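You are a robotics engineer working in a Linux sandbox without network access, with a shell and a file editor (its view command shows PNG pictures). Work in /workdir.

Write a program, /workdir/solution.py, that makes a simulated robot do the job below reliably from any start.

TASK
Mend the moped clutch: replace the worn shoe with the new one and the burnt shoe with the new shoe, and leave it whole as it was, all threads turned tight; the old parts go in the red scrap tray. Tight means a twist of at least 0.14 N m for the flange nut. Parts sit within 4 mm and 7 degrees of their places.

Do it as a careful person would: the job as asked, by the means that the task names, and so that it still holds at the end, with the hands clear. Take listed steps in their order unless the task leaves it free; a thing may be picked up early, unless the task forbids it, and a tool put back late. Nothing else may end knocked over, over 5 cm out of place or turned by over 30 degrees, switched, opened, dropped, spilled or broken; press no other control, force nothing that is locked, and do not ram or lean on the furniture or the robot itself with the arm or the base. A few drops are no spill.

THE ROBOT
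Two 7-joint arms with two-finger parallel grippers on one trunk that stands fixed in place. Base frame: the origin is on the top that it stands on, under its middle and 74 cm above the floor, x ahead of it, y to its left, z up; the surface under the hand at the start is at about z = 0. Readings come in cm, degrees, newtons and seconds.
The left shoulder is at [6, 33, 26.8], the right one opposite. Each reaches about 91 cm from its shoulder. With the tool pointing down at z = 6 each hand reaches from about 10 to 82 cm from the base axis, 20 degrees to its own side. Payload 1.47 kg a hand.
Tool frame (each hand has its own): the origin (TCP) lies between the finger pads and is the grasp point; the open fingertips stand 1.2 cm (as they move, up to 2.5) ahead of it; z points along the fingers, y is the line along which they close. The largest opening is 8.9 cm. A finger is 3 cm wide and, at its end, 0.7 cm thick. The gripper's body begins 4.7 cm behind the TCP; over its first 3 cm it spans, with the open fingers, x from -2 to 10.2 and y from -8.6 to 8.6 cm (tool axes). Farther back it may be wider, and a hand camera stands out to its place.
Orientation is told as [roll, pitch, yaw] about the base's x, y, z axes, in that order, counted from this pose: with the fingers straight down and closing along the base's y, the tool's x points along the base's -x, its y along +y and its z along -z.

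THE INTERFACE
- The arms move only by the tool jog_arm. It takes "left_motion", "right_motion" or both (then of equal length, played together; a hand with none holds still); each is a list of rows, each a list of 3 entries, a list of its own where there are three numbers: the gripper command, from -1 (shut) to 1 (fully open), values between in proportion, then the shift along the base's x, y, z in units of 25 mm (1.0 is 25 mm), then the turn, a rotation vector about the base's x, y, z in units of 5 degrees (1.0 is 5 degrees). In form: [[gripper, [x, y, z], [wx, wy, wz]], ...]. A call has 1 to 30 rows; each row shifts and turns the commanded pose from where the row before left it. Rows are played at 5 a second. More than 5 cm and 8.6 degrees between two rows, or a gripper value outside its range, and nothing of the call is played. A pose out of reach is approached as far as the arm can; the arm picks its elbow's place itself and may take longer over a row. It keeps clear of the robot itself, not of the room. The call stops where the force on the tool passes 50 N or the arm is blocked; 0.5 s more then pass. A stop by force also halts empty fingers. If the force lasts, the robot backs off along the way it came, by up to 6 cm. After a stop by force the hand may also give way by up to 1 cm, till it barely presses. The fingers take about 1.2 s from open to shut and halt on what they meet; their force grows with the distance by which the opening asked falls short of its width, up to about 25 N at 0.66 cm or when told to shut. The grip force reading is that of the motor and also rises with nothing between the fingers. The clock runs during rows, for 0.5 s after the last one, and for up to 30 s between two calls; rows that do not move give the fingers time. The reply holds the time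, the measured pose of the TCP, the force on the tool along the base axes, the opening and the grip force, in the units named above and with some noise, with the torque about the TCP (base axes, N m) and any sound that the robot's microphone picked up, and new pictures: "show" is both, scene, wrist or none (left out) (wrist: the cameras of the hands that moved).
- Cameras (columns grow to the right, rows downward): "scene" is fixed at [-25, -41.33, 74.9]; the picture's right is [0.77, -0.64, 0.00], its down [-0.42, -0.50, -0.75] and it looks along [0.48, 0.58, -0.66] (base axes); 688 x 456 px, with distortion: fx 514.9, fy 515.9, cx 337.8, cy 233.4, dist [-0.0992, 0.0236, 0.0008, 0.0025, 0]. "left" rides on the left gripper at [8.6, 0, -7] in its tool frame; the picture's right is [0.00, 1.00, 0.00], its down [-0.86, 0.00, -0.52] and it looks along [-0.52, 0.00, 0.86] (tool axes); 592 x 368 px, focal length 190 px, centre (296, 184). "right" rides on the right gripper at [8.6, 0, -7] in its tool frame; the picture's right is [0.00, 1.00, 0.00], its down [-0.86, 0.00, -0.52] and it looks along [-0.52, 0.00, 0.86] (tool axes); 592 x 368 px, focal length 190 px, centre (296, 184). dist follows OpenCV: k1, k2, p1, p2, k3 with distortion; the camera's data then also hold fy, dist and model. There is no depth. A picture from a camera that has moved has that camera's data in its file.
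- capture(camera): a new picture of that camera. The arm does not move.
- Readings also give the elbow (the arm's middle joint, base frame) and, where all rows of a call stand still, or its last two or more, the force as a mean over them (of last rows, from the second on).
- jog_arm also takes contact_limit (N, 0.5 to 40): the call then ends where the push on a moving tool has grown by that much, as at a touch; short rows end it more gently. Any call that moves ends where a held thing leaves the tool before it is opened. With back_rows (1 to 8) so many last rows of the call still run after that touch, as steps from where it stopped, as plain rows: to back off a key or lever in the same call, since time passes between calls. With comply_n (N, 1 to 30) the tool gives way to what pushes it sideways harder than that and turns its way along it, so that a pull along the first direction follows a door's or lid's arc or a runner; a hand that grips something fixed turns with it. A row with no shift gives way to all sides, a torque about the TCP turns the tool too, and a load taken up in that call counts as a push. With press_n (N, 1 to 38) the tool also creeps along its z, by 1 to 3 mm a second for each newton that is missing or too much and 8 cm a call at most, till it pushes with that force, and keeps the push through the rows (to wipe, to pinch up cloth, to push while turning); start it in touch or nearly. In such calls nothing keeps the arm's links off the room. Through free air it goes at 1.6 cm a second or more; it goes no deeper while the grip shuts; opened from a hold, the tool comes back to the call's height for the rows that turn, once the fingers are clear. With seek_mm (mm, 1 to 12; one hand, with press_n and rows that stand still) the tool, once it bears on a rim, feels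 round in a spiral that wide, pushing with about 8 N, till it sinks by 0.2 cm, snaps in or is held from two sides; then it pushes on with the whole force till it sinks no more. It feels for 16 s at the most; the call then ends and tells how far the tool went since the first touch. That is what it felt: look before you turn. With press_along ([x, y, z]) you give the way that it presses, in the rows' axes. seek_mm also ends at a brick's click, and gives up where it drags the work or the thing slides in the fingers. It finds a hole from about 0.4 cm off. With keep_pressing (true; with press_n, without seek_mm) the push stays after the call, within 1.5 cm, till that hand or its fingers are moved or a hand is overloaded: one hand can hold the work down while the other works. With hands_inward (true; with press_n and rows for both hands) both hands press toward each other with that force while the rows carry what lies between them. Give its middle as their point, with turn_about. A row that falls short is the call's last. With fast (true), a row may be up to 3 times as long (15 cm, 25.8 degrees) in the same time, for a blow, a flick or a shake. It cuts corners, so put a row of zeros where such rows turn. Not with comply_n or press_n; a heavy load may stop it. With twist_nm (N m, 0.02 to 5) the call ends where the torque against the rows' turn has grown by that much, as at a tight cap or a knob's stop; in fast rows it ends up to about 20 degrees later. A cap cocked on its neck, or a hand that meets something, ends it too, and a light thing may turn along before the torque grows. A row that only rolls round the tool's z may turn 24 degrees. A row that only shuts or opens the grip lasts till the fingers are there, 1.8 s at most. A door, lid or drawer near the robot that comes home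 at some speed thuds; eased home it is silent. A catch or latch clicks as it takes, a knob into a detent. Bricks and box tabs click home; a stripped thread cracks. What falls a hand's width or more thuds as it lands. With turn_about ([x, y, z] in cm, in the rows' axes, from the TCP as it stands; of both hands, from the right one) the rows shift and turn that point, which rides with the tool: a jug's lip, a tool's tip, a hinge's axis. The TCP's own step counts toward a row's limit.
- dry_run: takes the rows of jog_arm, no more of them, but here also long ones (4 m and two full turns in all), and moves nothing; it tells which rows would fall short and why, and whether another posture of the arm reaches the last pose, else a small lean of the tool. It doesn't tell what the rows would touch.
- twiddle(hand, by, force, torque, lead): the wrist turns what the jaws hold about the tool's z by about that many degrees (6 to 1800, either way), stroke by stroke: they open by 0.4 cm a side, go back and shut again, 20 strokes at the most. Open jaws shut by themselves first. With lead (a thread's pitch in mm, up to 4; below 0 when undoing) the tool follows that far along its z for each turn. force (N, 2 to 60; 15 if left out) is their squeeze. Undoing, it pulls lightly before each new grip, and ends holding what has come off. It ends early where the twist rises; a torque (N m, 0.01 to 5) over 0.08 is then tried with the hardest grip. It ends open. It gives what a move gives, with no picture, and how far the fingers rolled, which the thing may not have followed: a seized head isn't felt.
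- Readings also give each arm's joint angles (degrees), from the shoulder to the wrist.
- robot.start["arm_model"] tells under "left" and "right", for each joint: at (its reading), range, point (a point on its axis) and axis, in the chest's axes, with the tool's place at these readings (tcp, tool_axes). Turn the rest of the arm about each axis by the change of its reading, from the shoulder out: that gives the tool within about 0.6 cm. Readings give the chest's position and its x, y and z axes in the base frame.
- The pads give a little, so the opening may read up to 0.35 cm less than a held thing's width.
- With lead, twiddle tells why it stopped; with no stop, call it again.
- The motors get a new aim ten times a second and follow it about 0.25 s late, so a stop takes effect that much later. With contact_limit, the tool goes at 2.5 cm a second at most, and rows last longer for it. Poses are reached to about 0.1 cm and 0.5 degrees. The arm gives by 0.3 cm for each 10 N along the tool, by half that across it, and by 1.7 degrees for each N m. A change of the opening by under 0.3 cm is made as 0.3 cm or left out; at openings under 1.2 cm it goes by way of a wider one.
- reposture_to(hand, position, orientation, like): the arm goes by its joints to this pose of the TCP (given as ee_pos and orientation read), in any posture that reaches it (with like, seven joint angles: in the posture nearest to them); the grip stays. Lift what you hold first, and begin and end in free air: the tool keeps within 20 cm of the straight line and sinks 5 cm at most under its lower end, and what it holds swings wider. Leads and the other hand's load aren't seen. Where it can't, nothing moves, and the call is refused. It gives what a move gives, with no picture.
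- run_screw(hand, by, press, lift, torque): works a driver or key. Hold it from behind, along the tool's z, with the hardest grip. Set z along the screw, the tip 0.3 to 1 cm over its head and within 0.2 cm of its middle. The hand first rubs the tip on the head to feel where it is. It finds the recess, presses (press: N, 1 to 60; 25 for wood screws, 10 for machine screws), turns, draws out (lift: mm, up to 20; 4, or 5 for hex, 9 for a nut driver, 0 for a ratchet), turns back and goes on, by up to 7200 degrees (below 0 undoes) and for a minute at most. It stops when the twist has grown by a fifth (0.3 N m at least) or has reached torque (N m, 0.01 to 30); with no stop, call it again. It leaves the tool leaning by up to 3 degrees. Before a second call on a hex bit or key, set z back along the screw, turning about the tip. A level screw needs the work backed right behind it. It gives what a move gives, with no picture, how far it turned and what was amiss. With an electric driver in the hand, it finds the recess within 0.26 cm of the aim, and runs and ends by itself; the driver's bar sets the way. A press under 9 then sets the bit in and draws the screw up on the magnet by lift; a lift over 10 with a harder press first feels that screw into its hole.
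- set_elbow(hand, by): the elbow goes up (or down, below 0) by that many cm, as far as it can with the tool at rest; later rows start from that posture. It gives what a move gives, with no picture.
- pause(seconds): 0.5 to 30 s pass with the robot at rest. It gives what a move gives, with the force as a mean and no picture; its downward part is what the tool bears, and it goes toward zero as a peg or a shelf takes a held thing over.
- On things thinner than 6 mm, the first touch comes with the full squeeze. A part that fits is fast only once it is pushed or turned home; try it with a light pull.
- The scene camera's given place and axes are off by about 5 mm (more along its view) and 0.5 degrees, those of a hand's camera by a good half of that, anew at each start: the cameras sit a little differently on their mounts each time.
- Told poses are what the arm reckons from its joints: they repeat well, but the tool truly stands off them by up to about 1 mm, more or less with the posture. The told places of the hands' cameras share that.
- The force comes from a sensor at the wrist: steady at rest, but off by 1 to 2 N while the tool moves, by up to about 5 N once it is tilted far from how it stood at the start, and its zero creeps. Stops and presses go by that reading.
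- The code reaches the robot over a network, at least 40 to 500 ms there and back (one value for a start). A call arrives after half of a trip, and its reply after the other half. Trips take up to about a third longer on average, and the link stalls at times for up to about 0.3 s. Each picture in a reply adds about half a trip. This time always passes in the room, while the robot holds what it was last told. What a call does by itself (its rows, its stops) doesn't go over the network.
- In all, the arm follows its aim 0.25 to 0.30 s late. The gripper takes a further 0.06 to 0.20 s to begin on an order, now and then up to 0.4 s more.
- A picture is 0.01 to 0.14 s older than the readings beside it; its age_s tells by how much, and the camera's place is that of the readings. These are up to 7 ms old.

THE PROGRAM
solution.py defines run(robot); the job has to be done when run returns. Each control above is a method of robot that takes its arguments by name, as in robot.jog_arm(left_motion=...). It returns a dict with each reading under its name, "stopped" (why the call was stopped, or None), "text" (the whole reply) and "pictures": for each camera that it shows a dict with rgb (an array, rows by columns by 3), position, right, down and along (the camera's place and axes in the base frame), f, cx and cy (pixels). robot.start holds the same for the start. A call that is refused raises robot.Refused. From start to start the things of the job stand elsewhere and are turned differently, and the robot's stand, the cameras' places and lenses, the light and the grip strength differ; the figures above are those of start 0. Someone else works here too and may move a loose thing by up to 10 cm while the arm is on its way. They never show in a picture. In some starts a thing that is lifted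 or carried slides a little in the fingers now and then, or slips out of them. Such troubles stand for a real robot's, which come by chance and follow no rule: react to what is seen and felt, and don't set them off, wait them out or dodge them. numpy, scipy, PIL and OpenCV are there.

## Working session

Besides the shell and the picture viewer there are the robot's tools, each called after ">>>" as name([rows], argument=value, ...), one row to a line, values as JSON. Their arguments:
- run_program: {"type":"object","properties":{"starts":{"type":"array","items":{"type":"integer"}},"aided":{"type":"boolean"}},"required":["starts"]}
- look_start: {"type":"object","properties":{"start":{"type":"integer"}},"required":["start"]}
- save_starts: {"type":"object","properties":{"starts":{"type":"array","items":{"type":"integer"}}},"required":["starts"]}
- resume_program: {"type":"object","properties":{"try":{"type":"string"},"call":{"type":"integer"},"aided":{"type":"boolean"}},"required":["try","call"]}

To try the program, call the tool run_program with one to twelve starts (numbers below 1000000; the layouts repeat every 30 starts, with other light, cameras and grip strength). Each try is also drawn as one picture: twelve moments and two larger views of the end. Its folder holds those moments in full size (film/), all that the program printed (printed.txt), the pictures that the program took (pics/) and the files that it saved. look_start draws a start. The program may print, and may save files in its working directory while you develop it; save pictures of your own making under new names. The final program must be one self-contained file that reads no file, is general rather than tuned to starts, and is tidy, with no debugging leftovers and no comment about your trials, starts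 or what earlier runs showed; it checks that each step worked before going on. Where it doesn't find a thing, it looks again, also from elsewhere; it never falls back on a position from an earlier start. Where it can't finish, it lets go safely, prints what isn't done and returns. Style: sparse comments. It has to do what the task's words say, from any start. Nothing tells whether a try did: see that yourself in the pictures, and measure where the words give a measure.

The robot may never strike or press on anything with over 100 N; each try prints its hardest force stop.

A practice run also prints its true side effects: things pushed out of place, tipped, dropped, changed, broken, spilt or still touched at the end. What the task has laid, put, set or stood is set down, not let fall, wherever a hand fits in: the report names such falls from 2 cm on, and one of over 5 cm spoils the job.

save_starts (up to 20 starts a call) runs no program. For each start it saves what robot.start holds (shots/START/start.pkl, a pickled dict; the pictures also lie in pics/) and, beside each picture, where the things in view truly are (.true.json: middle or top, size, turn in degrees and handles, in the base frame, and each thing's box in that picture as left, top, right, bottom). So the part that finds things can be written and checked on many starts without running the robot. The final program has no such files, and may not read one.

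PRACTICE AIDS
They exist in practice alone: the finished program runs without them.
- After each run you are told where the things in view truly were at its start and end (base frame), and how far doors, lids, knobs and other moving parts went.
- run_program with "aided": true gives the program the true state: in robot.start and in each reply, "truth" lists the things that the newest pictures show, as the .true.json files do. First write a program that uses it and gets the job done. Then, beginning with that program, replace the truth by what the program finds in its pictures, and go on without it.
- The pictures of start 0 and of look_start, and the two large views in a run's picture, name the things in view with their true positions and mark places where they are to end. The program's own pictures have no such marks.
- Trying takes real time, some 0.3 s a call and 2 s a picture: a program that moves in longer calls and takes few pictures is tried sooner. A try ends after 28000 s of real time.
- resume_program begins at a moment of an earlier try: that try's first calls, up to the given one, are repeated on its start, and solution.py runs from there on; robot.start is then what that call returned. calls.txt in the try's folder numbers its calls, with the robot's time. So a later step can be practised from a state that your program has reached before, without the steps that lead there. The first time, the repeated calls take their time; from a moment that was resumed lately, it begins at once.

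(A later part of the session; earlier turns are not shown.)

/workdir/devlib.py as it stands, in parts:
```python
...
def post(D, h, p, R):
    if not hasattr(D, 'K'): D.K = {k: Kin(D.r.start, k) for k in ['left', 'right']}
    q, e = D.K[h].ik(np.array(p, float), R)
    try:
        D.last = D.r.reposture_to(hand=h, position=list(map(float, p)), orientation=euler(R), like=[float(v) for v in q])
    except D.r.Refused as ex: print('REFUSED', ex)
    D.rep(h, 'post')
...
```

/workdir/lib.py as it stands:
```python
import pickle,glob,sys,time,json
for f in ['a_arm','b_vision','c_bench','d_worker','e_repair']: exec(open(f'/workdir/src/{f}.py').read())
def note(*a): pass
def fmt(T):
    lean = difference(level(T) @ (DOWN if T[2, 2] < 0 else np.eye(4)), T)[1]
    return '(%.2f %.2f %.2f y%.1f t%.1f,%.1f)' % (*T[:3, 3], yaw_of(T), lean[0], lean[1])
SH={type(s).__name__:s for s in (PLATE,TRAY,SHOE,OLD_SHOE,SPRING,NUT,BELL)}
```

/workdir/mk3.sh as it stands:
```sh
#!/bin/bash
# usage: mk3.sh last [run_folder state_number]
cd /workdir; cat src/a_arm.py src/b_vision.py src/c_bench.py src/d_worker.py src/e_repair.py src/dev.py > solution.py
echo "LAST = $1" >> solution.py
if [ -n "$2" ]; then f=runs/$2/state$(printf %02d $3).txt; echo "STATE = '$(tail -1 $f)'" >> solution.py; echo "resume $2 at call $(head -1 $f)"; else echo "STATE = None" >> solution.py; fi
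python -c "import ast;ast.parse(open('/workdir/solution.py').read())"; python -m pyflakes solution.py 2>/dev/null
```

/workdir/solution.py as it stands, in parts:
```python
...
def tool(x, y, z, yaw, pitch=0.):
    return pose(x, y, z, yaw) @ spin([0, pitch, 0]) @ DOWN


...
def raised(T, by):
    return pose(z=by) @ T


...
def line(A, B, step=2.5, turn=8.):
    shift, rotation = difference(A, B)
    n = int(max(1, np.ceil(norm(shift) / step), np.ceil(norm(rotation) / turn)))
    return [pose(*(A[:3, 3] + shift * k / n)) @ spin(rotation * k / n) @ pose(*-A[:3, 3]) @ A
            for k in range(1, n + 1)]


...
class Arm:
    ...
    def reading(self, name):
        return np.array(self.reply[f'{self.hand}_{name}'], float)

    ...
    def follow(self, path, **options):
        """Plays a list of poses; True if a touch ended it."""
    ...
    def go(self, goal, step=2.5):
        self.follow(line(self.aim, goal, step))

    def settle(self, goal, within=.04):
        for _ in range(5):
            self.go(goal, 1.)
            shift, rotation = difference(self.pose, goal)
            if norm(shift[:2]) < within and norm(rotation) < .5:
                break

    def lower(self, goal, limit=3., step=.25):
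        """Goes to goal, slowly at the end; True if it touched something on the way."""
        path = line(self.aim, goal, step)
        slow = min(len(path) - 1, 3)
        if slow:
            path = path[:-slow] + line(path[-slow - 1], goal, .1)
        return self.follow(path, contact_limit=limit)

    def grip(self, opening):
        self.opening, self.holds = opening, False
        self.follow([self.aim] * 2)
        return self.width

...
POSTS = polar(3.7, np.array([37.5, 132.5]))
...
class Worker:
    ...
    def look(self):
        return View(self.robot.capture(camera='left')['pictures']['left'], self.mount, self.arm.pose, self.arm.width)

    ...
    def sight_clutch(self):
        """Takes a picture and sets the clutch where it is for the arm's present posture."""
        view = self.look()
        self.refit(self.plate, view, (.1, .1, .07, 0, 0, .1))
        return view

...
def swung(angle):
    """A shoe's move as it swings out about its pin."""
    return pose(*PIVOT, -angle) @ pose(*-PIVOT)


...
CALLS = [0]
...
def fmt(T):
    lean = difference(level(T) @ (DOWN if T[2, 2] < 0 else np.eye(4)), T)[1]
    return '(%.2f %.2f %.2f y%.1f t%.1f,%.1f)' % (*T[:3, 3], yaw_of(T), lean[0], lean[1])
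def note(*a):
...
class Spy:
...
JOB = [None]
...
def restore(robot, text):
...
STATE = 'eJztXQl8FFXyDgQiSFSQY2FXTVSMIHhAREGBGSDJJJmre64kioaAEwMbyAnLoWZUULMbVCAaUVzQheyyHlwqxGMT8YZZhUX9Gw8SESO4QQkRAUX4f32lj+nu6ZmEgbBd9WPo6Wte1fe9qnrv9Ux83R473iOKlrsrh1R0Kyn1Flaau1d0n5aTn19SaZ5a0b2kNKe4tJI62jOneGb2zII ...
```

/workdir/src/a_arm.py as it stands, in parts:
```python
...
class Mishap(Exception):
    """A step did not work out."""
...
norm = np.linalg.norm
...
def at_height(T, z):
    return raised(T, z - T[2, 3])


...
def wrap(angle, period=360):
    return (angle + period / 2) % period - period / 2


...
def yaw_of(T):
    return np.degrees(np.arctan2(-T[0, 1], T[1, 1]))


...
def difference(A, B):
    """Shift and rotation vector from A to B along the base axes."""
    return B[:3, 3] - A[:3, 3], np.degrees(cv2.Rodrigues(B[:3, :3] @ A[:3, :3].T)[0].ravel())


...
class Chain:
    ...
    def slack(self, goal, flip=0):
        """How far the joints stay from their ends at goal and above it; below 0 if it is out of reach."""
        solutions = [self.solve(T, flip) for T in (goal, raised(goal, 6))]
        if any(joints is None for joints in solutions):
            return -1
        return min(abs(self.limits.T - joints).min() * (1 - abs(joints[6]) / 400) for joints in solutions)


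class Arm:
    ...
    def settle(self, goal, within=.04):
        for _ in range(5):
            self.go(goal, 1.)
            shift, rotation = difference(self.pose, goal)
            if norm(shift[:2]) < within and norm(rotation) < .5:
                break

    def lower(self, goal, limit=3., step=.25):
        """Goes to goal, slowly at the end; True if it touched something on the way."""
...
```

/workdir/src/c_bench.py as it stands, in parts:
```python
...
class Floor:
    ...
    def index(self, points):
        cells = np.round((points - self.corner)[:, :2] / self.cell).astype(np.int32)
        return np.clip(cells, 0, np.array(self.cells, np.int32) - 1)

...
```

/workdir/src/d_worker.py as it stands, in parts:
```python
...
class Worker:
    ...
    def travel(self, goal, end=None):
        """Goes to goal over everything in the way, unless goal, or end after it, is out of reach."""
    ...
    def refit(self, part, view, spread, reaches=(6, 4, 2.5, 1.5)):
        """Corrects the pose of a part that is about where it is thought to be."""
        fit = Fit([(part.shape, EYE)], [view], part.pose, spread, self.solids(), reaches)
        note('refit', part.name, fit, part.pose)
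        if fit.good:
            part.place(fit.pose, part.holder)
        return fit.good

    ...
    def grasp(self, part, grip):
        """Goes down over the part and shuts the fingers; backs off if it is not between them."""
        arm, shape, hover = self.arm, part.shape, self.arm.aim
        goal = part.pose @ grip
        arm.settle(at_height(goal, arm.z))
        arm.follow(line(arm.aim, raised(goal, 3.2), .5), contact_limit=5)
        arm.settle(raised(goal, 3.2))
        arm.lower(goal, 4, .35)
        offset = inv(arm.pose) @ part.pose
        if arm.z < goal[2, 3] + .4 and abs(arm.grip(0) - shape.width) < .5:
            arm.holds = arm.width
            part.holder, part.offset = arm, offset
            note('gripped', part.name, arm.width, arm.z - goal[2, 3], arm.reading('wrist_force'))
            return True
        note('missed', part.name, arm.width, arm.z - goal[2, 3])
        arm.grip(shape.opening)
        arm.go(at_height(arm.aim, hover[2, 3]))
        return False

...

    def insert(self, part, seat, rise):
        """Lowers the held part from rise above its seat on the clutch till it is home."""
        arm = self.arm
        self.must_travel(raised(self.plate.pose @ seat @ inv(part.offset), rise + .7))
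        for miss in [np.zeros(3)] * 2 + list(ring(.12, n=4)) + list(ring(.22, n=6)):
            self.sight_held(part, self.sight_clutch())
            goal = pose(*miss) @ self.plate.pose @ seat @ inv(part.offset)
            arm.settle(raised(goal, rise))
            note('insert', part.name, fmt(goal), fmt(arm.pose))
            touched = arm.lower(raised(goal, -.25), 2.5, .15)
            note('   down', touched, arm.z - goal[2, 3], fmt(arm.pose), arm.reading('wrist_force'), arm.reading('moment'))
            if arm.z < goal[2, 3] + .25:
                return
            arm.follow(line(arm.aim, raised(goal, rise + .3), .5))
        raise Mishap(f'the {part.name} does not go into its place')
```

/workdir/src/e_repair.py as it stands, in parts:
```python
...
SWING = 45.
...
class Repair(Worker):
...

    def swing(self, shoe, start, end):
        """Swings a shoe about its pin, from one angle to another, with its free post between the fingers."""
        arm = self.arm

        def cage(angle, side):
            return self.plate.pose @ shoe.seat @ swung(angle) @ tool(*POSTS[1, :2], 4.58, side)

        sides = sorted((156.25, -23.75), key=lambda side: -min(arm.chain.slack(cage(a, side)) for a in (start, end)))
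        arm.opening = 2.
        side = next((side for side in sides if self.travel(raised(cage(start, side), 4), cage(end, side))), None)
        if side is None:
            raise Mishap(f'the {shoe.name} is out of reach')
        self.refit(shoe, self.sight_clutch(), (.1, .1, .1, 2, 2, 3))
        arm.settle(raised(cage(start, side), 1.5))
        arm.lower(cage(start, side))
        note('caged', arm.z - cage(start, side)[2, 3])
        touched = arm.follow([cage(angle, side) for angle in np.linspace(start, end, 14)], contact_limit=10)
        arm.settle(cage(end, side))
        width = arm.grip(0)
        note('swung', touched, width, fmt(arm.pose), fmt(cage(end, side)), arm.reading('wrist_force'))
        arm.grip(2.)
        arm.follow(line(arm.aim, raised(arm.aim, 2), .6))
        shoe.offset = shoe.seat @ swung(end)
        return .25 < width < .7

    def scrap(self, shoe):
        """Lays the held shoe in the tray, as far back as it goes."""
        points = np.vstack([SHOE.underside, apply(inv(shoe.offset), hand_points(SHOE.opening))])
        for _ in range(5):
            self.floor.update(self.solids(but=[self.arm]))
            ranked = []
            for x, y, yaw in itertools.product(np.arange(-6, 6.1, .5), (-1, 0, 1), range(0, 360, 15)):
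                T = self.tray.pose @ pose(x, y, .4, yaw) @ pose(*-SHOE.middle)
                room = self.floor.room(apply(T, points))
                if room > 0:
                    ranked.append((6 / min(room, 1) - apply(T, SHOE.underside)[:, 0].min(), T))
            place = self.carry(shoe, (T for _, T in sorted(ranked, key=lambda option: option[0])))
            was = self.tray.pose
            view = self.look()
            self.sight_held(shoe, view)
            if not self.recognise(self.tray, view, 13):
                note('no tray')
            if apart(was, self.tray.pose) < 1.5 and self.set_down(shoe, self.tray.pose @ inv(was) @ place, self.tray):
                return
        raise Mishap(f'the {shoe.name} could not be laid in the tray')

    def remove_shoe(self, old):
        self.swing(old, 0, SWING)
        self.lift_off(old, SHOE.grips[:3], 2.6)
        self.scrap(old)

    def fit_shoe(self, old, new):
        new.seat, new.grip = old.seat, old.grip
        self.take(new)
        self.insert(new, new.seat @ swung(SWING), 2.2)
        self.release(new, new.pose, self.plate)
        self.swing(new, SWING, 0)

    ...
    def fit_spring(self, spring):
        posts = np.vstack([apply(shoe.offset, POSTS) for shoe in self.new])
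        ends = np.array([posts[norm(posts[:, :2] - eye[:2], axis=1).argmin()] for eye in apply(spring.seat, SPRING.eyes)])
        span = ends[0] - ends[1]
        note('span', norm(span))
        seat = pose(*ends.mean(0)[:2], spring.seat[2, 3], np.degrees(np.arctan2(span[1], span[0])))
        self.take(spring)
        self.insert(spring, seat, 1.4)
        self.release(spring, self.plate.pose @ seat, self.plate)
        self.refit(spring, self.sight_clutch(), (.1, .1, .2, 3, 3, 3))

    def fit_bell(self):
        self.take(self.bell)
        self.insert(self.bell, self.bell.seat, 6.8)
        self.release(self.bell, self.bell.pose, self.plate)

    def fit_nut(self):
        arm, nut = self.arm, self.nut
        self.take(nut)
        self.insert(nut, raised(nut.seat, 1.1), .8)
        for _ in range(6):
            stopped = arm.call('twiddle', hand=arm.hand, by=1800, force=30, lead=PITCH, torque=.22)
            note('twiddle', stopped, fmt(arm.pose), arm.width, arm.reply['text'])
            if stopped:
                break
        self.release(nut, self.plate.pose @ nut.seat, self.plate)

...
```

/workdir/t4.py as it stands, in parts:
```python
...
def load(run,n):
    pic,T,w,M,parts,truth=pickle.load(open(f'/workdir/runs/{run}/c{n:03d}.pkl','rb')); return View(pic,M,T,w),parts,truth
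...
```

>>> resume_program(try="runs/018_start1", call=98, aided=true)

```text
start 1: the program ran to its end; ended at 651 s after 165 calls; force stops 1, the hardest at 62 N; side effects: none; picture: runs/021_start1/film.png
truly, at the start (base frame, cm): new shoe middle [38.5, 12.4, 1.4], turned 123.0 degrees; new shoe middle [11.7, 16.3, 1.4], turned 147.0 degrees; blue shoe spring middle [29.7, 5.7, 5.9], turned 175.0 degrees; blue shoe spring middle [29.3, 0.3, 5.9], turned 175.0 degrees; clutch bell middle [29.5, 3.0, 6.1], turned -90.0 degrees; flange nut middle [29.5, 3.0, 9.3], turned -90.0 degrees; worn shoe middle [31.4, 2.8, 4.9], turned -90.0 degrees; burnt shoe middle [27.6, 3.2, 4.9], turned 90.0 degrees; red scrap tray top [30.5, -16.5, 0.4], turned -90.0 degrees; clutch leaflet middle [56.0, 11.1, 13.3], turned -92.0 degrees; red plug cap middle [41.4, 43.8, 3.4], turned -90.0 degrees; long head nut middle [36.0, 40.6, 2.1], turned -90.0 degrees; thick washer middle [30.8, 40.6, 2.1], turned -90.0 degrees; long head nut middle [36.0, 45.0, 2.1], turned -90.0 degrees; red scrap tray middle [30.5, -16.5, 1.3], turned -90.0 degrees; thick washer middle [30.8, 45.0, 2.1], turned -90.0 degrees
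truly, at the end (base frame, cm): new shoe middle [31.4, 2.8, 4.9], turned -89.0 degrees; new shoe middle [25.9, 4.9, 4.9], turned 56.0 degrees; blue shoe spring middle [39.9, -0.1, 0.5], turned 85.0 degrees; blue shoe spring middle [16.1, 3.9, 0.5], turned 175.0 degrees; clutch bell middle [10.1, -14.1, 2.5], turned -90.0 degrees; flange nut middle [16.0, -2.0, 0.7], turned -130.0 degrees; worn shoe middle [36.1, -17.5, 1.8], turned 105.0 degrees; burnt shoe middle [29.0, -17.5, 1.8], turned 91.0 degrees; red scrap tray top [30.5, -16.5, 0.4], turned -90.0 degrees; red scrap tray middle [30.5, -16.5, 1.3], turned -90.0 degrees; clutch leaflet middle [56.0, 11.1, 13.3], turned -92.0 degrees; hollow dowel middle [25.6, 40.6, 1.6], turned -90.0 degrees; thick washer middle [30.8, 40.6, 2.1], turned -90.0 degrees; long head nut middle [36.0, 40.6, 2.1], turned -90.0 degrees; hollow dowel middle [25.6, 45.0, 1.6], turned -90.0 degrees; thick washer middle [30.8, 45.0, 2.1], turned -90.0 degrees
FAILED Mishap('the arm did not get to its place (stopped in row 4 (left hand): the force on the tool passed its limit at 62 N (the readings are from after the stop); the commanded pose is now the measured one)')
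```

```bash
cd /workdir; cut -c1-900 runs/021_start1/log.txt
```

```text
[99 357] ===== 6 worn out real 1
[102 360] refit clutch ok n81 1.00 d[-0.01  0.02  0.07] r[0.  0.  0.1]
[102 360] refit worn shoe ok n120 0.94 d[ 0.06  0.04 -0.06] r[0.5 0.8 0.1]
[104 366] caged 0.0
[107 372] swung False 0.53 (35.72 1.83 8.06 y21.2 t0.0,0.0) (35.70 1.82 8.14 y21.2 t0.0,0.0) [ 0.3 -0.2 -0.3]
[112 378] refit clutch ok n81 0.92 d[ 0.05  0.03 -0.02] r[ 0.  0. -0.]
[112 378] refit worn shoe ok n106 0.82 d[-0.03  0.03 -0.02] r[0.  0.  1.7]
[117 388] gripped worn shoe 3.0 -0.02 [-0.2 -0.4 -0.3]
[122 400] held worn shoe ok n62 0.74 d[-0.01 -0.14  0.17] r[-0.2  0.7 -2.5]
[122 400] refit scrap tray ok n44 0.98 d[0.16 0.09 0.01] r[ 0.  0. -0.]
[126 409] ===== 7 new 1 real 37
[129 413] refit new shoe ok n141 0.98 d[-0.   -0.16 -0.  ] r[ 0.   0.  -0.6]
[139 430] gripped new shoe 3.0 -0.04 [ 0.  -0.9  1.4]
[148 445] refit new shoe ok n170 0.98 d[-0.16  0.06  0.01] r[0.  0.  0.8]
[160 463] gripped new shoe 3.0 -0.03 [ 0.3 -0.9  0.2]
[164 472] refit clutch ok n61 0.68 d[-0.01  0.08  0.01] r[ 0.  0. -0.]
[164 472] held new shoe ok n101 0.91 d[-0.04  0.03  0.04] r[-0.1 -0.2 -0.2]
[165 474] insert new shoe (34.40 -0.81 6.28 y39.8 t-0.2,0.4) (34.40 -0.82 8.54 y39.6 t-0.2,0.2)
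[166 478]    down True -0.04 (34.42 -0.85 6.24 y39.6 t-0.1,0.3) [ 0.3 -0.7  0.1] [ 0.1   0.04 -0.01]
[171 485] refit clutch ok n87 1.00 d[-0.02 -0.11 -0.06] r[ 0.  0. -0.]
[171 485] refit new shoe ok n159 0.92 d[-0.05  0.04 -0.02] r[-0.8  2.4  0.9]
[173 490] caged 0.03
[180 500] swung False 0.48 (32.19 5.55 8.16 y66.2 t-0.2,-0.0) (32.14 5.56 8.07 y66.1 t0.0,0.0) [ 0.8 -1.   0.4]
[182 503] ===== 8 burnt out real 110
[185 510] refit clutch ok n80 1.00 d[0.   0.02 0.04] r[0. 0. 0.]
[185 510] refit burnt shoe ok n115 0.88 d[-0.03 -0.04 -0.01] r[ 0.  -1.   0.1]
[187 515] caged -0.03
[190 522] swung False 0.53 (23.13 4.34 8.11 y-158.9 t0.1,0.1) (23.10 4.35 8.12 y-158.9 t0.0,0.0) [-0.2 -0.6  0.2]
[195 528] refit clutch ok n88 0.97 d[ 0.03 -0.01 -0.03] r[0. 0. 0.]
[195 528] refit burnt shoe ok n95 0.73 d[-0.08  0.01 -0.03] r[ 0.   0.  -1.3]
[204 542] gripped burnt shoe 3.0 0.09 [ 2.6 -1.7  1.5]
[208 549] held burnt shoe ok n63 0.73 d[ 0.18 -0.26  0.17] r[-1.3  1.4  2.5]
[208 549] refit scrap tray ok n49 0.96 d[-0.05  0.01  0.01] r[ 0.   0.  -0.1]
[212 558] ===== 9 new 2 real 146
[216 570] refit new shoe ok n173 0.98 d[-0.07 -0.08 -0.01] r[ 0.   0.  -0.5]
[225 584] gripped new shoe 3.19 0.27 [ 0.7 -0.3  3.3]
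[234 601] refit new shoe ok n175 0.99 d[ 0.21  0.22 -0.01] r[ 0.   0.  -1.7]
[239 612] gripped new shoe 3.0 0.01 [ 0.1 -0.5  0.3]
[242 619] refit clutch ok n89 0.97 d[-0.02 -0.03  0.01] r[0. 0. 0.]
[242 619] held new shoe ok n103 0.85 d[-0.03 -0.28 -0.1 ] r[0.4 0.2 0.4]
[244 621] insert new shoe (24.59 6.81 6.19 y-139.9 t-0.3,-0.2) (24.56 6.79 8.39 y-139.9 t-0.2,-0.1)
[245 623]    down True 1.76 (24.59 6.78 7.95 y-140.0 t-0.2,-0.2) [ 0.4 -0.8 -1. ] [ 0.12  0.07 -0.01]
[247 624] refit clutch ok n82 0.98 d[ 0.01  0.04 -0.01] r[0. 0. 0.]
[247 624] held new shoe ok n102 0.86 d[ 0.02 -0.02  0.06] r[ 0.  -0.   0.1]
[252 630] insert new shoe (24.59 6.82 6.24 y-139.7 t-0.3,-0.2) (24.56 6.77 8.46 y-139.5 t-0.2,-0.1)
[253 634]    down True -0.01 (24.59 6.80 6.23 y-140.0 t-0.2,-0.1) [ 0.4 -0.6  0.7] [0.12 0.06 0.01]
[258 640] refit clutch ok n94 1.00 d[ 0.01  0.   -0.  ] r[ 0.  0. -0.]
[258 640] refit new shoe ok n152 0.88 d[ 0.04 -0.02  0.03] r[-0.6 -3.1  0.6]
[261 646] caged 0.0
[263 650]    STOP stopped in row 4 (left hand): the force on the tool passed its limit a [24.67, 2.87, 7.78] 2.04
[263 650] FAILED Mishap('the arm did not get to its place (stopped in row 4 (left hand): the force on the tool passed its limit at 62 N (the readings are from after the stop); the commanded pose is now the measured one)') [('run', 1235), ('<lambda>', 1156), ('fit_shoe', 1113), ('swing', 1074), ('settle', 246), ('go', 242), ('follow', 230)]
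```

```bash
cd /workdir; cat > x2.py <<'E'

def run(robot):
    robot = Spy(robot)
    job, first = restore(robot, STATE); JOB[0] = job; arm = job.arm
    CALLS[0] = 500
    arm.aim = arm.pose; arm.opening = 2; arm.holds = False
    shoe = job.new[1]; shoe.seat = job.old[1].seat; shoe.holder = job.plate; shoe.offset = shoe.seat @ swung(45)
    def tr(tag):
        job.look()
        T = pickle.load(open('c%03d.pkl' % (CALLS[0]), 'rb'))[-1]
        note(tag, fmt(arm.pose), arm.width, arm.reading('wrist_force'), [(t['centre'], t['yaw'], t['tilt']) for t in T if t['name'] == 'new shoe'])
    job.sight_clutch(); tr('start')
    side = 156.25
    def cage(a, up=0): return job.plate.pose @ shoe.seat @ swung(a) @ tool(*POSTS[1, :2], 4.58 + up, side)
    arm.settle(raised(cage(45), 1.5)); arm.lower(cage(45))
    for rep in range(2):
        for a in range(45, 0, -9):
            t = arm.follow([cage(x) for x in np.linspace(a, a - 9, 5)[1:]], contact_limit=6)
            note('in', a - 9, t, arm.reading('wrist_force'), arm.reading('moment'))
            if t: tr('jam'); break
        arm.follow([cage(x) for x in np.linspace(a - 9 * (not t), 45, 10)], contact_limit=10); arm.grip(0); arm.grip(2); tr('out')
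    for rep, up in enumerate((.35, .35, .2)):
        arm.grip(0); note('pinch', arm.width, arm.reading('wrist_force'))
        arm.follow(line(arm.aim, cage(45, up), .15), contact_limit=10); tr('lifted')
        for a in range(45, 0, -15):
            t = arm.follow([cage(x, up) for x in np.linspace(a, a - 15, 5)[1:]], contact_limit=15)
            note('in', a - 15, t, arm.reading('wrist_force'), arm.reading('moment'))
        arm.follow(line(arm.aim, cage(0, .1), .15), contact_limit=10); note('down', arm.reading('wrist_force'))
        arm.grip(2); tr('home')
        arm.follow([cage(x) for x in np.linspace(0, 45, 14)], contact_limit=10); arm.grip(0); arm.grip(2); tr('out')
    arm.go(raised(arm.aim, 4))
E
./mk3.sh 10 021_start1 8; cat x2.py >> solution.py
```

```text
resume 021_start1 at call 212
```

>>> resume_program(try="runs/021_start1", call=258, aided=true)

```text
start 1: the program ran to its end; ended at 729 s after 60 calls; force stops 0; side effects: none; picture: runs/022_start1/film.png
truly, at the start (base frame, cm): new shoe middle [38.5, 12.4, 1.4], turned 123.0 degrees; new shoe middle [11.7, 16.3, 1.4], turned 147.0 degrees; blue shoe spring middle [29.7, 5.7, 5.9], turned 175.0 degrees; blue shoe spring middle [29.3, 0.3, 5.9], turned 175.0 degrees; clutch bell middle [29.5, 3.0, 6.1], turned -90.0 degrees; flange nut middle [29.5, 3.0, 9.3], turned -90.0 degrees; worn shoe middle [31.4, 2.8, 4.9], turned -90.0 degrees; burnt shoe middle [27.6, 3.2, 4.9], turned 90.0 degrees; red scrap tray top [30.5, -16.5, 0.4], turned -90.0 degrees; clutch leaflet middle [56.0, 11.1, 13.3], turned -92.0 degrees; red plug cap middle [41.4, 43.8, 3.4], turned -90.0 degrees; long head nut middle [36.0, 40.6, 2.1], turned -90.0 degrees; thick washer middle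 [30.8, 40.6, 2.1], turned -90.0 degrees; long head nut middle [36.0, 45.0, 2.1], turned -90.0 degrees; red scrap tray middle [30.5, -16.5, 1.3], turned -90.0 degrees; thick washer middle [30.8, 45.0, 2.1], turned -90.0 degrees
truly, at the end (base frame, cm): new shoe middle [33.0, 1.3, 4.9], turned -122.0 degrees; new shoe middle [11.7, 16.3, 1.4], turned 147.0 degrees; blue shoe spring middle [39.9, -0.1, 0.5], turned 85.0 degrees; blue shoe spring middle [16.1, 3.9, 0.5], turned 175.0 degrees; clutch bell middle [10.1, -14.1, 2.5], turned -90.0 degrees; flange nut middle [16.0, -2.0, 0.7], turned -130.0 degrees; worn shoe middle [36.0, -17.4, 1.8], turned 103.0 degrees; burnt shoe middle [25.6, 5.6, 4.8], turned 45.0 degrees; red scrap tray top [30.5, -16.5, 0.4], turned -90.0 degrees; red scrap tray middle [30.5, -16.5, 1.3], turned -90.0 degrees; clutch leaflet middle [56.0, 11.1, 13.3], turned -92.0 degrees; hollow dowel middle [25.6, 45.0, 1.6], turned -90.0 degrees
```

```bash
cd /workdir; cut -c1-250 runs/022_start1/log.txt
```

```text
[501 643] refit clutch ok n97 0.96 d[-0.03 -0.01  0.02] r[0. 0. 0.]
[502 643] start (25.94 1.80 13.89 y172.5 t0.6,0.0) 1.99 [ 0.3 -0.8  0.6] [([33.0, 1.3, 4.9], -122.0, 0), ([11.7, 16.3, 1.4], 147.0, 0)]
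[506 651] in 36 False [ 0.4 -0.9  0.3] [ 0.13  0.06 -0.02]
[507 653] in 27 True [ 0.3 -0.9  0.4] [ 0.13  0.04 -0.02]
[508 653] jam (23.77 3.03 8.05 y-143.7 t0.2,0.2) 1.99 [ 0.3 -0.9  0.4] [([33.0, 1.3, 4.9], -122.0, 0), ([11.7, 16.3, 1.4], 147.0, 0)]
[512 660] out (23.08 4.35 8.17 y-158.4 t-0.2,-0.2) 1.99 [ 0.5 -1.1  0.3] [([33.0, 1.3, 4.9], -122.0, 0), ([11.7, 16.3, 1.4], 147.0, 0)]
[513 662] in 36 False [ 0.2 -0.6  0.5] [ 0.09  0.05 -0.01]
[514 663] in 27 True [ 0.3 -0.4  0.1] [ 0.12  0.06 -0.01]
[515 663] jam (23.84 3.03 7.99 y-143.2 t0.5,0.3) 1.99 [ 0.3 -0.4  0.1] [([33.0, 1.3, 4.9], -122.0, 0), ([11.7, 16.3, 1.4], 147.0, 0)]
[519 670] out (23.03 4.32 8.19 y-158.5 t-0.7,-0.1) 1.99 [ 0.4 -1.   0.4] [([33.0, 1.3, 4.9], -122.0, 0), ([11.7, 16.3, 1.4], 147.0, 0)]
[520 672] pinch 0.48 [ 0.3 -0.7  0.3]
[522 673] lifted (23.08 4.29 8.42 y-159.0 t-0.0,0.1) 0.48 [ 0.4 -0.9 -1.1] [([33.0, 1.3, 4.9], -122.0, 0), ([11.7, 16.3, 1.4], 147.0, 0)]
[523 676] in 30 False [ 0.6 -0.1 -0.1] [0.16 0.01 0.02]
[524 677] in 15 False [-0.3 -0.5 -0.5] [0.1  0.04 0.02]
[525 679] in 0 False [-1.6 -3.1  0.2] [0.09 0.07 0.02]
[526 680] down [-1.8 -2.9  2.6]
[528 682] home (26.71 0.64 8.24 y-113.9 t-0.0,-0.1) 1.99 [ 0.2 -0.9  0.5] [([33.0, 1.3, 4.9], -122.0, 0), ([11.7, 16.3, 1.4], 147.0, 0)]
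[532 689] out (23.07 4.31 8.08 y-158.8 t-0.1,-0.0) 1.99 [ 0.4 -1.   0.5] [([33.0, 1.3, 4.9], -122.0, 0), ([11.7, 16.3, 1.4], 147.0, 0)]
[533 692] pinch 0.48 [ 0.3 -0.8  0.5]
[535 693] lifted (23.15 4.36 8.41 y-158.7 t-0.1,-0.0) 0.48 [ 0.  -0.6 -0.7] [([33.0, 1.3, 4.9], -122.0, 0), ([11.7, 16.3, 1.4], 147.0, 0)]
[536 695] in 30 False [ 0.5  0.5 -0.8] [0.15 0.   0.04]
[537 696] in 15 False [ 0.  -0.5 -0.6] [0.17 0.02 0.03]
[538 698] in 0 False [-1.  -1.6 -0.3] [0.14 0.03 0.04]
[539 699] down [ 0.  -2.1  0.3]
[541 701] home (26.63 0.55 8.22 y-114.0 t-0.1,-0.1) 1.99 [ 0.2 -1.   0.4] [([33.0, 1.3, 4.9], -122.0, 0), ([11.7, 16.3, 1.4], 147.0, 0)]
[545 708] out (23.14 4.41 8.09 y-158.6 t-0.3,-0.0) 1.99 [ 0.1 -1.2  0.4] [([33.0, 1.3, 4.9], -122.0, 0), ([11.7, 16.3, 1.4], 147.0, 0)]
[546 711] pinch 0.48 [ 0.  -0.9  0.3]
[548 712] lifted (23.17 4.27 8.31 y-159.0 t0.4,-0.0) 0.48 [ 2.8  0.4 -1.4] [([33.0, 1.3, 4.9], -122.0, 0), ([11.7, 16.3, 1.4], 147.0, 0)]
[549 714] in 30 False [ 2.7  1.  -0.8] [ 0.14 -0.02 -0.01]
[550 716] in 15 False [ 1.9  1.8 -0.4] [ 0.2  -0.11 -0.01]
[551 717] in 0 False [ 0.2  0.8 -0.9] [0.14 0.   0.01]
[552 718] down [0.6 0.  0.7]
[554 720] home (26.71 0.55 8.27 y-114.0 t-0.0,-0.1) 1.99 [ 0.1 -0.8  0.5] [([33.0, 1.3, 4.9], -122.0, 0), ([11.7, 16.3, 1.4], 147.0, 0)]
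[558 727] out (23.07 4.30 8.11 y-158.6 t-0.1,-0.2) 1.99 [ 0.2 -1.2  0.3] [([33.0, 1.3, 4.9], -122.0, 0), ([11.7, 16.3, 1.4], 147.0, 0)]
```

```bash
cd /workdir; python - <<'E'
s=open('src/e_repair.py').read()
a=s.index('    def swing(self'); b=s.index('    def scrap(self')
s=s[:a]+'''    def swing(self, shoe, end):
        """Swings a shoe about its pin to an angle, lifting it a little by its free post."""
        arm = self.arm

        def pinch(angle, side, lift=0.):
            return self.plate.pose @ shoe.seat @ swung(angle) @ tool(*POSTS[1, :2], 4.55 + lift, side)

        def angle():
            return wrap(yaw_of(shoe.seat) - yaw_of(shoe.offset))

        sides = sorted((156.25, -23.75), key=lambda side: -min(arm.chain.slack(pinch(a, side)) for a in (0, SWING)))
        for _ in range(3):
            arm.opening = 2.
            side = next((side for side in sides if self.travel(pinch(angle(), side, 4.5), pinch(end, side))), None)
            if side is None:
                raise Mishap(f'the {shoe.name} is out of reach')
            self.refit(shoe, self.sight_clutch(), (.1, .1, .1, 2, 2, 3))
            start = angle()
            arm.settle(pinch(start, side, 1.4), .08)
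            arm.lower(pinch(start, side))
            done = .25 < arm.grip(0) < .7
            if done:
                path = [pinch(a, side, .3) for a in np.linspace(start, end, 2 + int(abs(end - start) / 3.5))]
                done = not arm.follow(line(arm.aim, path[0], .15) + path, contact_limit=12)
                if done:
                    arm.settle(pinch(end, side, .3))
                    arm.lower(pinch(end, side, .08), 5)
                reached = end + wrap(yaw_of(pinch(end, side)) - yaw_of(arm.pose))
                shoe.offset = shoe.seat @ swung(reached)
            note('swung', done, start, arm.width, fmt(arm.pose), fmt(pinch(end, side)), arm.reading('wrist_force'))
            arm.grip(2.)
            arm.follow(line(arm.aim, raised(arm.aim, 2), .6))
            if done:
                return
        raise Mishap(f'the {shoe.name} does not swing on its pin')

'''+s[b:]
s=s.replace("self.swing(old, 0, SWING)","self.swing(old, SWING)").replace("self.swing(new, SWING, 0)","self.swing(new, 0)")
s=s.replace("self.insert(new, new.seat @ swung(SWING), 2.2)","self.insert(new, new.seat @ swung(SWING), 2.2, 4.5)")
s=s.replace("self.insert(spring, seat, 1.4)","self.insert(spring, seat, 1.4, 2.5)")
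s=s.replace("self.insert(self.bell, self.bell.seat, 6.8)","self.insert(self.bell, self.bell.seat, 6.8, 7)")
s=s.replace("self.insert(nut, raised(nut.seat, 1.1), .8)","self.insert(nut, raised(nut.seat, 1.1), .8, 3)")
open('src/e_repair.py','w').write(s)
s=open('src/d_worker.py').read()
s=s.replace("def insert(self, part, seat, rise):","def insert(self, part, seat, rise, force):").replace("touched = arm.lower(raised(goal, -.25), 2.5, .15)","touched = arm.lower(raised(goal, -.25), force, .15 if rise < 3 else .25)")
s=s.replace('''        arm.settle(at_height(goal, arm.z))
        arm.follow(line(arm.aim, raised(goal, 3.2), .5), contact_limit=5)
        arm.settle(raised(goal, 3.2))
''','''        arm.follow(line(arm.aim, at_height(goal, arm.z)) + line(at_height(goal, arm.z), raised(goal, 3.2), .5), contact_limit=5)
        arm.settle(raised(goal, 3.2), .07)
''')
open('src/d_worker.py','w').write(s)
s=open('src/a_arm.py').read()
s=s.replace('''        for _ in range(5):
            self.go(goal, 1.)
            shift, rotation = difference(self.pose, goal)
            if norm(shift[:2]) < within and norm(rotation) < .5:
                break
''','''        for _ in range(5):
            shift, rotation = difference(self.pose, goal)
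            if norm(shift[:2]) < within and abs(shift[2]) < .15 and norm(rotation) < .5:
                break
            if self.follow(line(self.aim, goal, .5, 3), contact_limit=10):
                break
''')
open('src/a_arm.py','w').write(s)
E
./mk3.sh 15; python show.py 021_start1 164 242
```

```text
(no output)
```

>>> run_program(starts=[2,16,26,27], aided=true)

```text
start 2: the program ran to its end; ended at 842 s after 274 calls; force stops 0; side effects: none; picture: runs/023_start2/film.png
truly, at the start (base frame, cm): new shoe middle [30.5, 12.8, 1.4], turned -3.0 degrees; new shoe middle [32.7, -0.1, 1.4], turned 47.0 degrees; blue shoe spring middle [19.7, 5.7, 5.9], turned 175.0 degrees; clutch bell middle [19.5, 3.0, 6.1], turned -90.0 degrees; flange nut middle [19.5, 3.0, 9.3], turned -90.0 degrees; worn shoe middle [21.4, 2.8, 4.9], turned -90.0 degrees; burnt shoe middle [17.6, 3.2, 4.9], turned 90.0 degrees; red scrap tray top [20.5, -16.5, 0.4], turned -90.0 degrees; clutch leaflet middle [51.1, 3.1, 13.3], turned -93.0 degrees; red plug cap middle [31.4, 43.8, 3.4], turned -90.0 degrees; red scrap tray middle [20.5, -16.5, 1.3], turned -90.0 degrees; long head nut middle [26.0, 40.6, 2.1], turned -90.0 degrees; long head nut middle [26.0, 45.0, 2.1], turned -90.0 degrees; new spark plug middle [31.4, 51.6, 4.7], turned -90.0 degrees; long head nut middle [26.0, 49.4, 2.1], turned -90.0 degrees; wooden peg board middle [23.8, 47.2, 1.2], turned -90.0 degrees
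truly, at the end (base frame, cm): new shoe middle [17.6, 3.1, 4.9], turned 90.0 degrees; new shoe middle [21.5, 2.8, 4.9], turned -90.0 degrees; blue shoe spring middle [19.8, 5.6, 5.9], turned 175.0 degrees; blue shoe spring middle [19.2, 0.3, 5.9], turned 175.0 degrees; clutch bell middle [19.5, 3.0, 6.1], turned -90.0 degrees; flange nut middle [19.5, 3.0, 9.3], turned 84.0 degrees; worn shoe middle [25.3, -16.9, 1.8], turned 135.0 degrees; burnt shoe middle [18.0, -17.5, 1.8], turned 136.0 degrees; red scrap tray top [20.5, -16.5, 0.4], turned -90.0 degrees; clutch leaflet middle [51.1, 3.1, 13.3], turned -93.0 degrees; long head nut middle [26.0, 40.6, 2.1], turned -90.0 degrees; red plug cap middle [31.4, 43.8, 3.4], turned -90.0 degrees; hollow dowel middle [15.6, 40.6, 1.6], turned -90.0 degrees; long head nut middle [26.0, 45.0, 2.1], turned -90.0 degrees; wooden peg board middle [23.8, 47.2, 1.2], turned -90.0 degrees; new spark plug middle [31.4, 51.6, 4.7], turned -90.0 degrees
END

start 16: the program ran to its end; ended at 854 s after 296 calls; force stops 0; side effects: none; picture: runs/023_start16/film.png
truly, at the start (base frame, cm): new shoe middle [25.0, 24.2, 1.4], turned -125.0 degrees; new shoe middle [27.9, 11.6, 1.4], turned -41.0 degrees; blue shoe spring middle [24.7, 0.7, 5.9], turned 175.0 degrees; clutch bell middle [24.5, -2.0, 6.1], turned -90.0 degrees; flange nut middle [24.5, -2.0, 9.3], turned -90.0 degrees; worn shoe middle [26.4, -2.2, 4.9], turned -90.0 degrees; burnt shoe middle [22.6, -1.8, 4.9], turned 90.0 degrees; red scrap tray top [25.5, -21.5, 0.4], turned -90.0 degrees; clutch leaflet middle [54.9, -2.0, 13.3], turned -89.0 degrees; red scrap tray middle [25.5, -21.5, 1.3], turned -90.0 degrees; long head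 nut middle [31.0, 35.6, 2.1], turned -90.0 degrees; red plug cap middle [36.4, 38.8, 3.4], turned -90.0 degrees; thick washer middle [25.8, 35.6, 2.1], turned -90.0 degrees; long head nut middle [31.0, 40.0, 2.1], turned -90.0 degrees; hollow dowel middle [20.6, 35.6, 1.6], turned -90.0 degrees; thick washer middle [25.8, 40.0, 2.1], turned -90.0 degrees
truly, at the end (base frame, cm): new shoe middle [22.5, -1.8, 4.9], turned 90.0 degrees; new shoe middle [26.4, -2.2, 4.9], turned -90.0 degrees; blue shoe spring middle [24.7, 0.7, 5.9], turned 175.0 degrees; blue shoe spring middle [24.2, -4.8, 5.9], turned 175.0 degrees; clutch bell middle [24.5, -2.0, 6.1], turned -90.0 degrees; flange nut middle [24.5, -2.0, 9.3], turned -97.0 degrees; worn shoe middle [30.0, -21.5, 1.8], turned 135.0 degrees; burnt shoe middle [22.3, -21.4, 1.8], turned 150.0 degrees; red scrap tray top [25.5, -21.5, 0.4], turned -90.0 degrees; thick washer middle [25.8, 35.6, 2.1], turned -90.0 degrees; long head nut middle [31.0, 35.6, 2.1], turned -90.0 degrees; hollow dowel middle [20.6, 35.6, 1.6], turned -90.0 degrees; red plug cap middle [36.4, 38.8, 3.4], turned -90.0 degrees; thick washer middle [25.8, 40.0, 2.1], turned -90.0 degrees; long head nut middle [31.0, 40.0, 2.1], turned -90.0 degrees; hollow dowel middle [20.6, 40.0, 1.6], turned -90.0 degrees
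END

start 26: the program ran to its end; ended at 473 s after 191 calls; force stops 0; side effects: clutch worn1 is still touched; picture: runs/023_start26/film.png
truly, at the start (base frame, cm): new shoe middle [18.8, 40.4, 1.4], turned -138.0 degrees; new shoe middle [33.7, 33.2, 1.4], turned -18.0 degrees; blue shoe spring middle [24.7, 15.7, 5.9], turned 175.0 degrees; blue shoe spring middle [24.3, 10.3, 5.9], turned 175.0 degrees; clutch bell middle [24.5, 13.0, 6.1], turned -90.0 degrees; flange nut middle [24.5, 13.0, 9.3], turned -90.0 degrees; worn shoe middle [26.4, 12.8, 4.9], turned -90.0 degrees; burnt shoe middle [22.6, 13.2, 4.9], turned 90.0 degrees; red scrap tray top [25.5, -6.5, 0.4], turned -90.0 degrees; red plug cap middle [36.4, 53.8, 3.4], turned -90.0 degrees; new spark plug middle [36.4, 61.6, 4.7], turned -90.0 degrees; long head nut middle [31.0, 55.0, 2.1], turned -90.0 degrees; long head nut middle [31.0, 50.6, 2.1], turned -90.0 degrees; clutch leaflet middle [52.8, 22.3, 13.3], turned -86.0 degrees; long head nut middle [31.0, 59.4, 2.1], turned -90.0 degrees; thick washer middle [25.8, 55.0, 2.1], turned -90.0 degrees
truly, at the end (base frame, cm): new shoe middle [18.8, 40.4, 1.4], turned -138.0 degrees; new shoe middle [26.4, 12.9, 4.9], turned -90.0 degrees; blue shoe spring middle [36.1, 17.9, 0.5], turned 115.0 degrees; blue shoe spring middle [41.9, -6.2, 0.5], turned 55.0 degrees; clutch bell middle [24.1, -24.0, 2.5], turned -90.0 degrees; flange nut middle [37.9, 8.0, 0.7], turned 11.0 degrees; worn shoe middle [31.0, -6.4, 1.8], turned 105.0 degrees; burnt shoe middle [20.5, 15.8, 7.4], turned 41.0 degrees; red scrap tray top [25.5, -6.5, 0.4], turned -90.0 degrees; red scrap tray middle [25.5, -6.5, 1.3], turned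 -90.0 degrees; clutch leaflet middle [52.8, 22.3, 13.3], turned -86.0 degrees; wooden peg board middle [28.8, 57.2, 1.2], turned -90.0 degrees; hollow dowel middle [20.6, 59.4, 1.6], turned -90.0 degrees
FAILED Mishap('there is no place for the burnt shoe')

start 27: the program ran to its end; ended at 416 s after 138 calls; force stops 0; side effects: none; picture: runs/023_start27/film.png
truly, at the start (base frame, cm): new shoe middle [25.2, -1.8, 1.4], turned 154.0 degrees; new shoe middle [12.3, 21.4, 1.4], turned 68.0 degrees; blue shoe spring middle [14.3, 0.3, 5.9], turned 175.0 degrees; clutch bell middle [14.5, 3.0, 6.1], turned -90.0 degrees; flange nut middle [14.5, 3.0, 9.3], turned -90.0 degrees; worn shoe middle [16.4, 2.8, 4.9], turned -90.0 degrees; burnt shoe middle [12.6, 3.2, 4.9], turned 90.0 degrees; red scrap tray top [15.5, -16.5, 0.4], turned -90.0 degrees; clutch leaflet middle [43.6, 2.9, 13.3], turned -86.0 degrees; red plug cap middle [26.4, 43.8, 3.4], turned -90.0 degrees; long head nut middle [21.0, 40.6, 2.1], turned -90.0 degrees; red scrap tray middle [15.5, -16.5, 1.3], turned -90.0 degrees
truly, at the end (base frame, cm): new shoe middle [25.2, -1.8, 1.4], turned 154.0 degrees; new shoe middle [12.3, 21.4, 1.4], turned 68.0 degrees; blue shoe spring middle [30.0, -10.1, 0.5], turned 85.0 degrees; blue shoe spring middle [30.1, -20.0, 0.5], turned -124.0 degrees; clutch bell middle [38.1, 33.9, 2.5], turned -90.0 degrees; flange nut middle [28.0, 8.0, 0.7], turned 11.0 degrees; worn shoe middle [20.0, -16.4, 1.8], turned 135.0 degrees; burnt shoe middle [12.5, 3.2, 4.9], turned 90.0 degrees; red scrap tray top [15.5, -16.5, 0.4], turned -90.0 degrees; clutch leaflet middle [43.6, 2.9, 13.3], turned -86.0 degrees; long head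 nut middle [21.0, 40.6, 2.1], turned -90.0 degrees; red plug cap middle [26.4, 43.8, 3.4], turned -90.0 degrees; thick washer middle [15.8, 40.6, 2.1], turned -90.0 degrees; long head nut middle [21.0, 45.0, 2.1], turned -90.0 degrees; hollow dowel middle [10.6, 40.6, 1.6], turned -90.0 degrees; thick washer middle [15.8, 45.0, 2.1], turned -90.0 degrees
FAILED Mishap('the left arm could not change its posture (it found no way there; nothing moved)')
```

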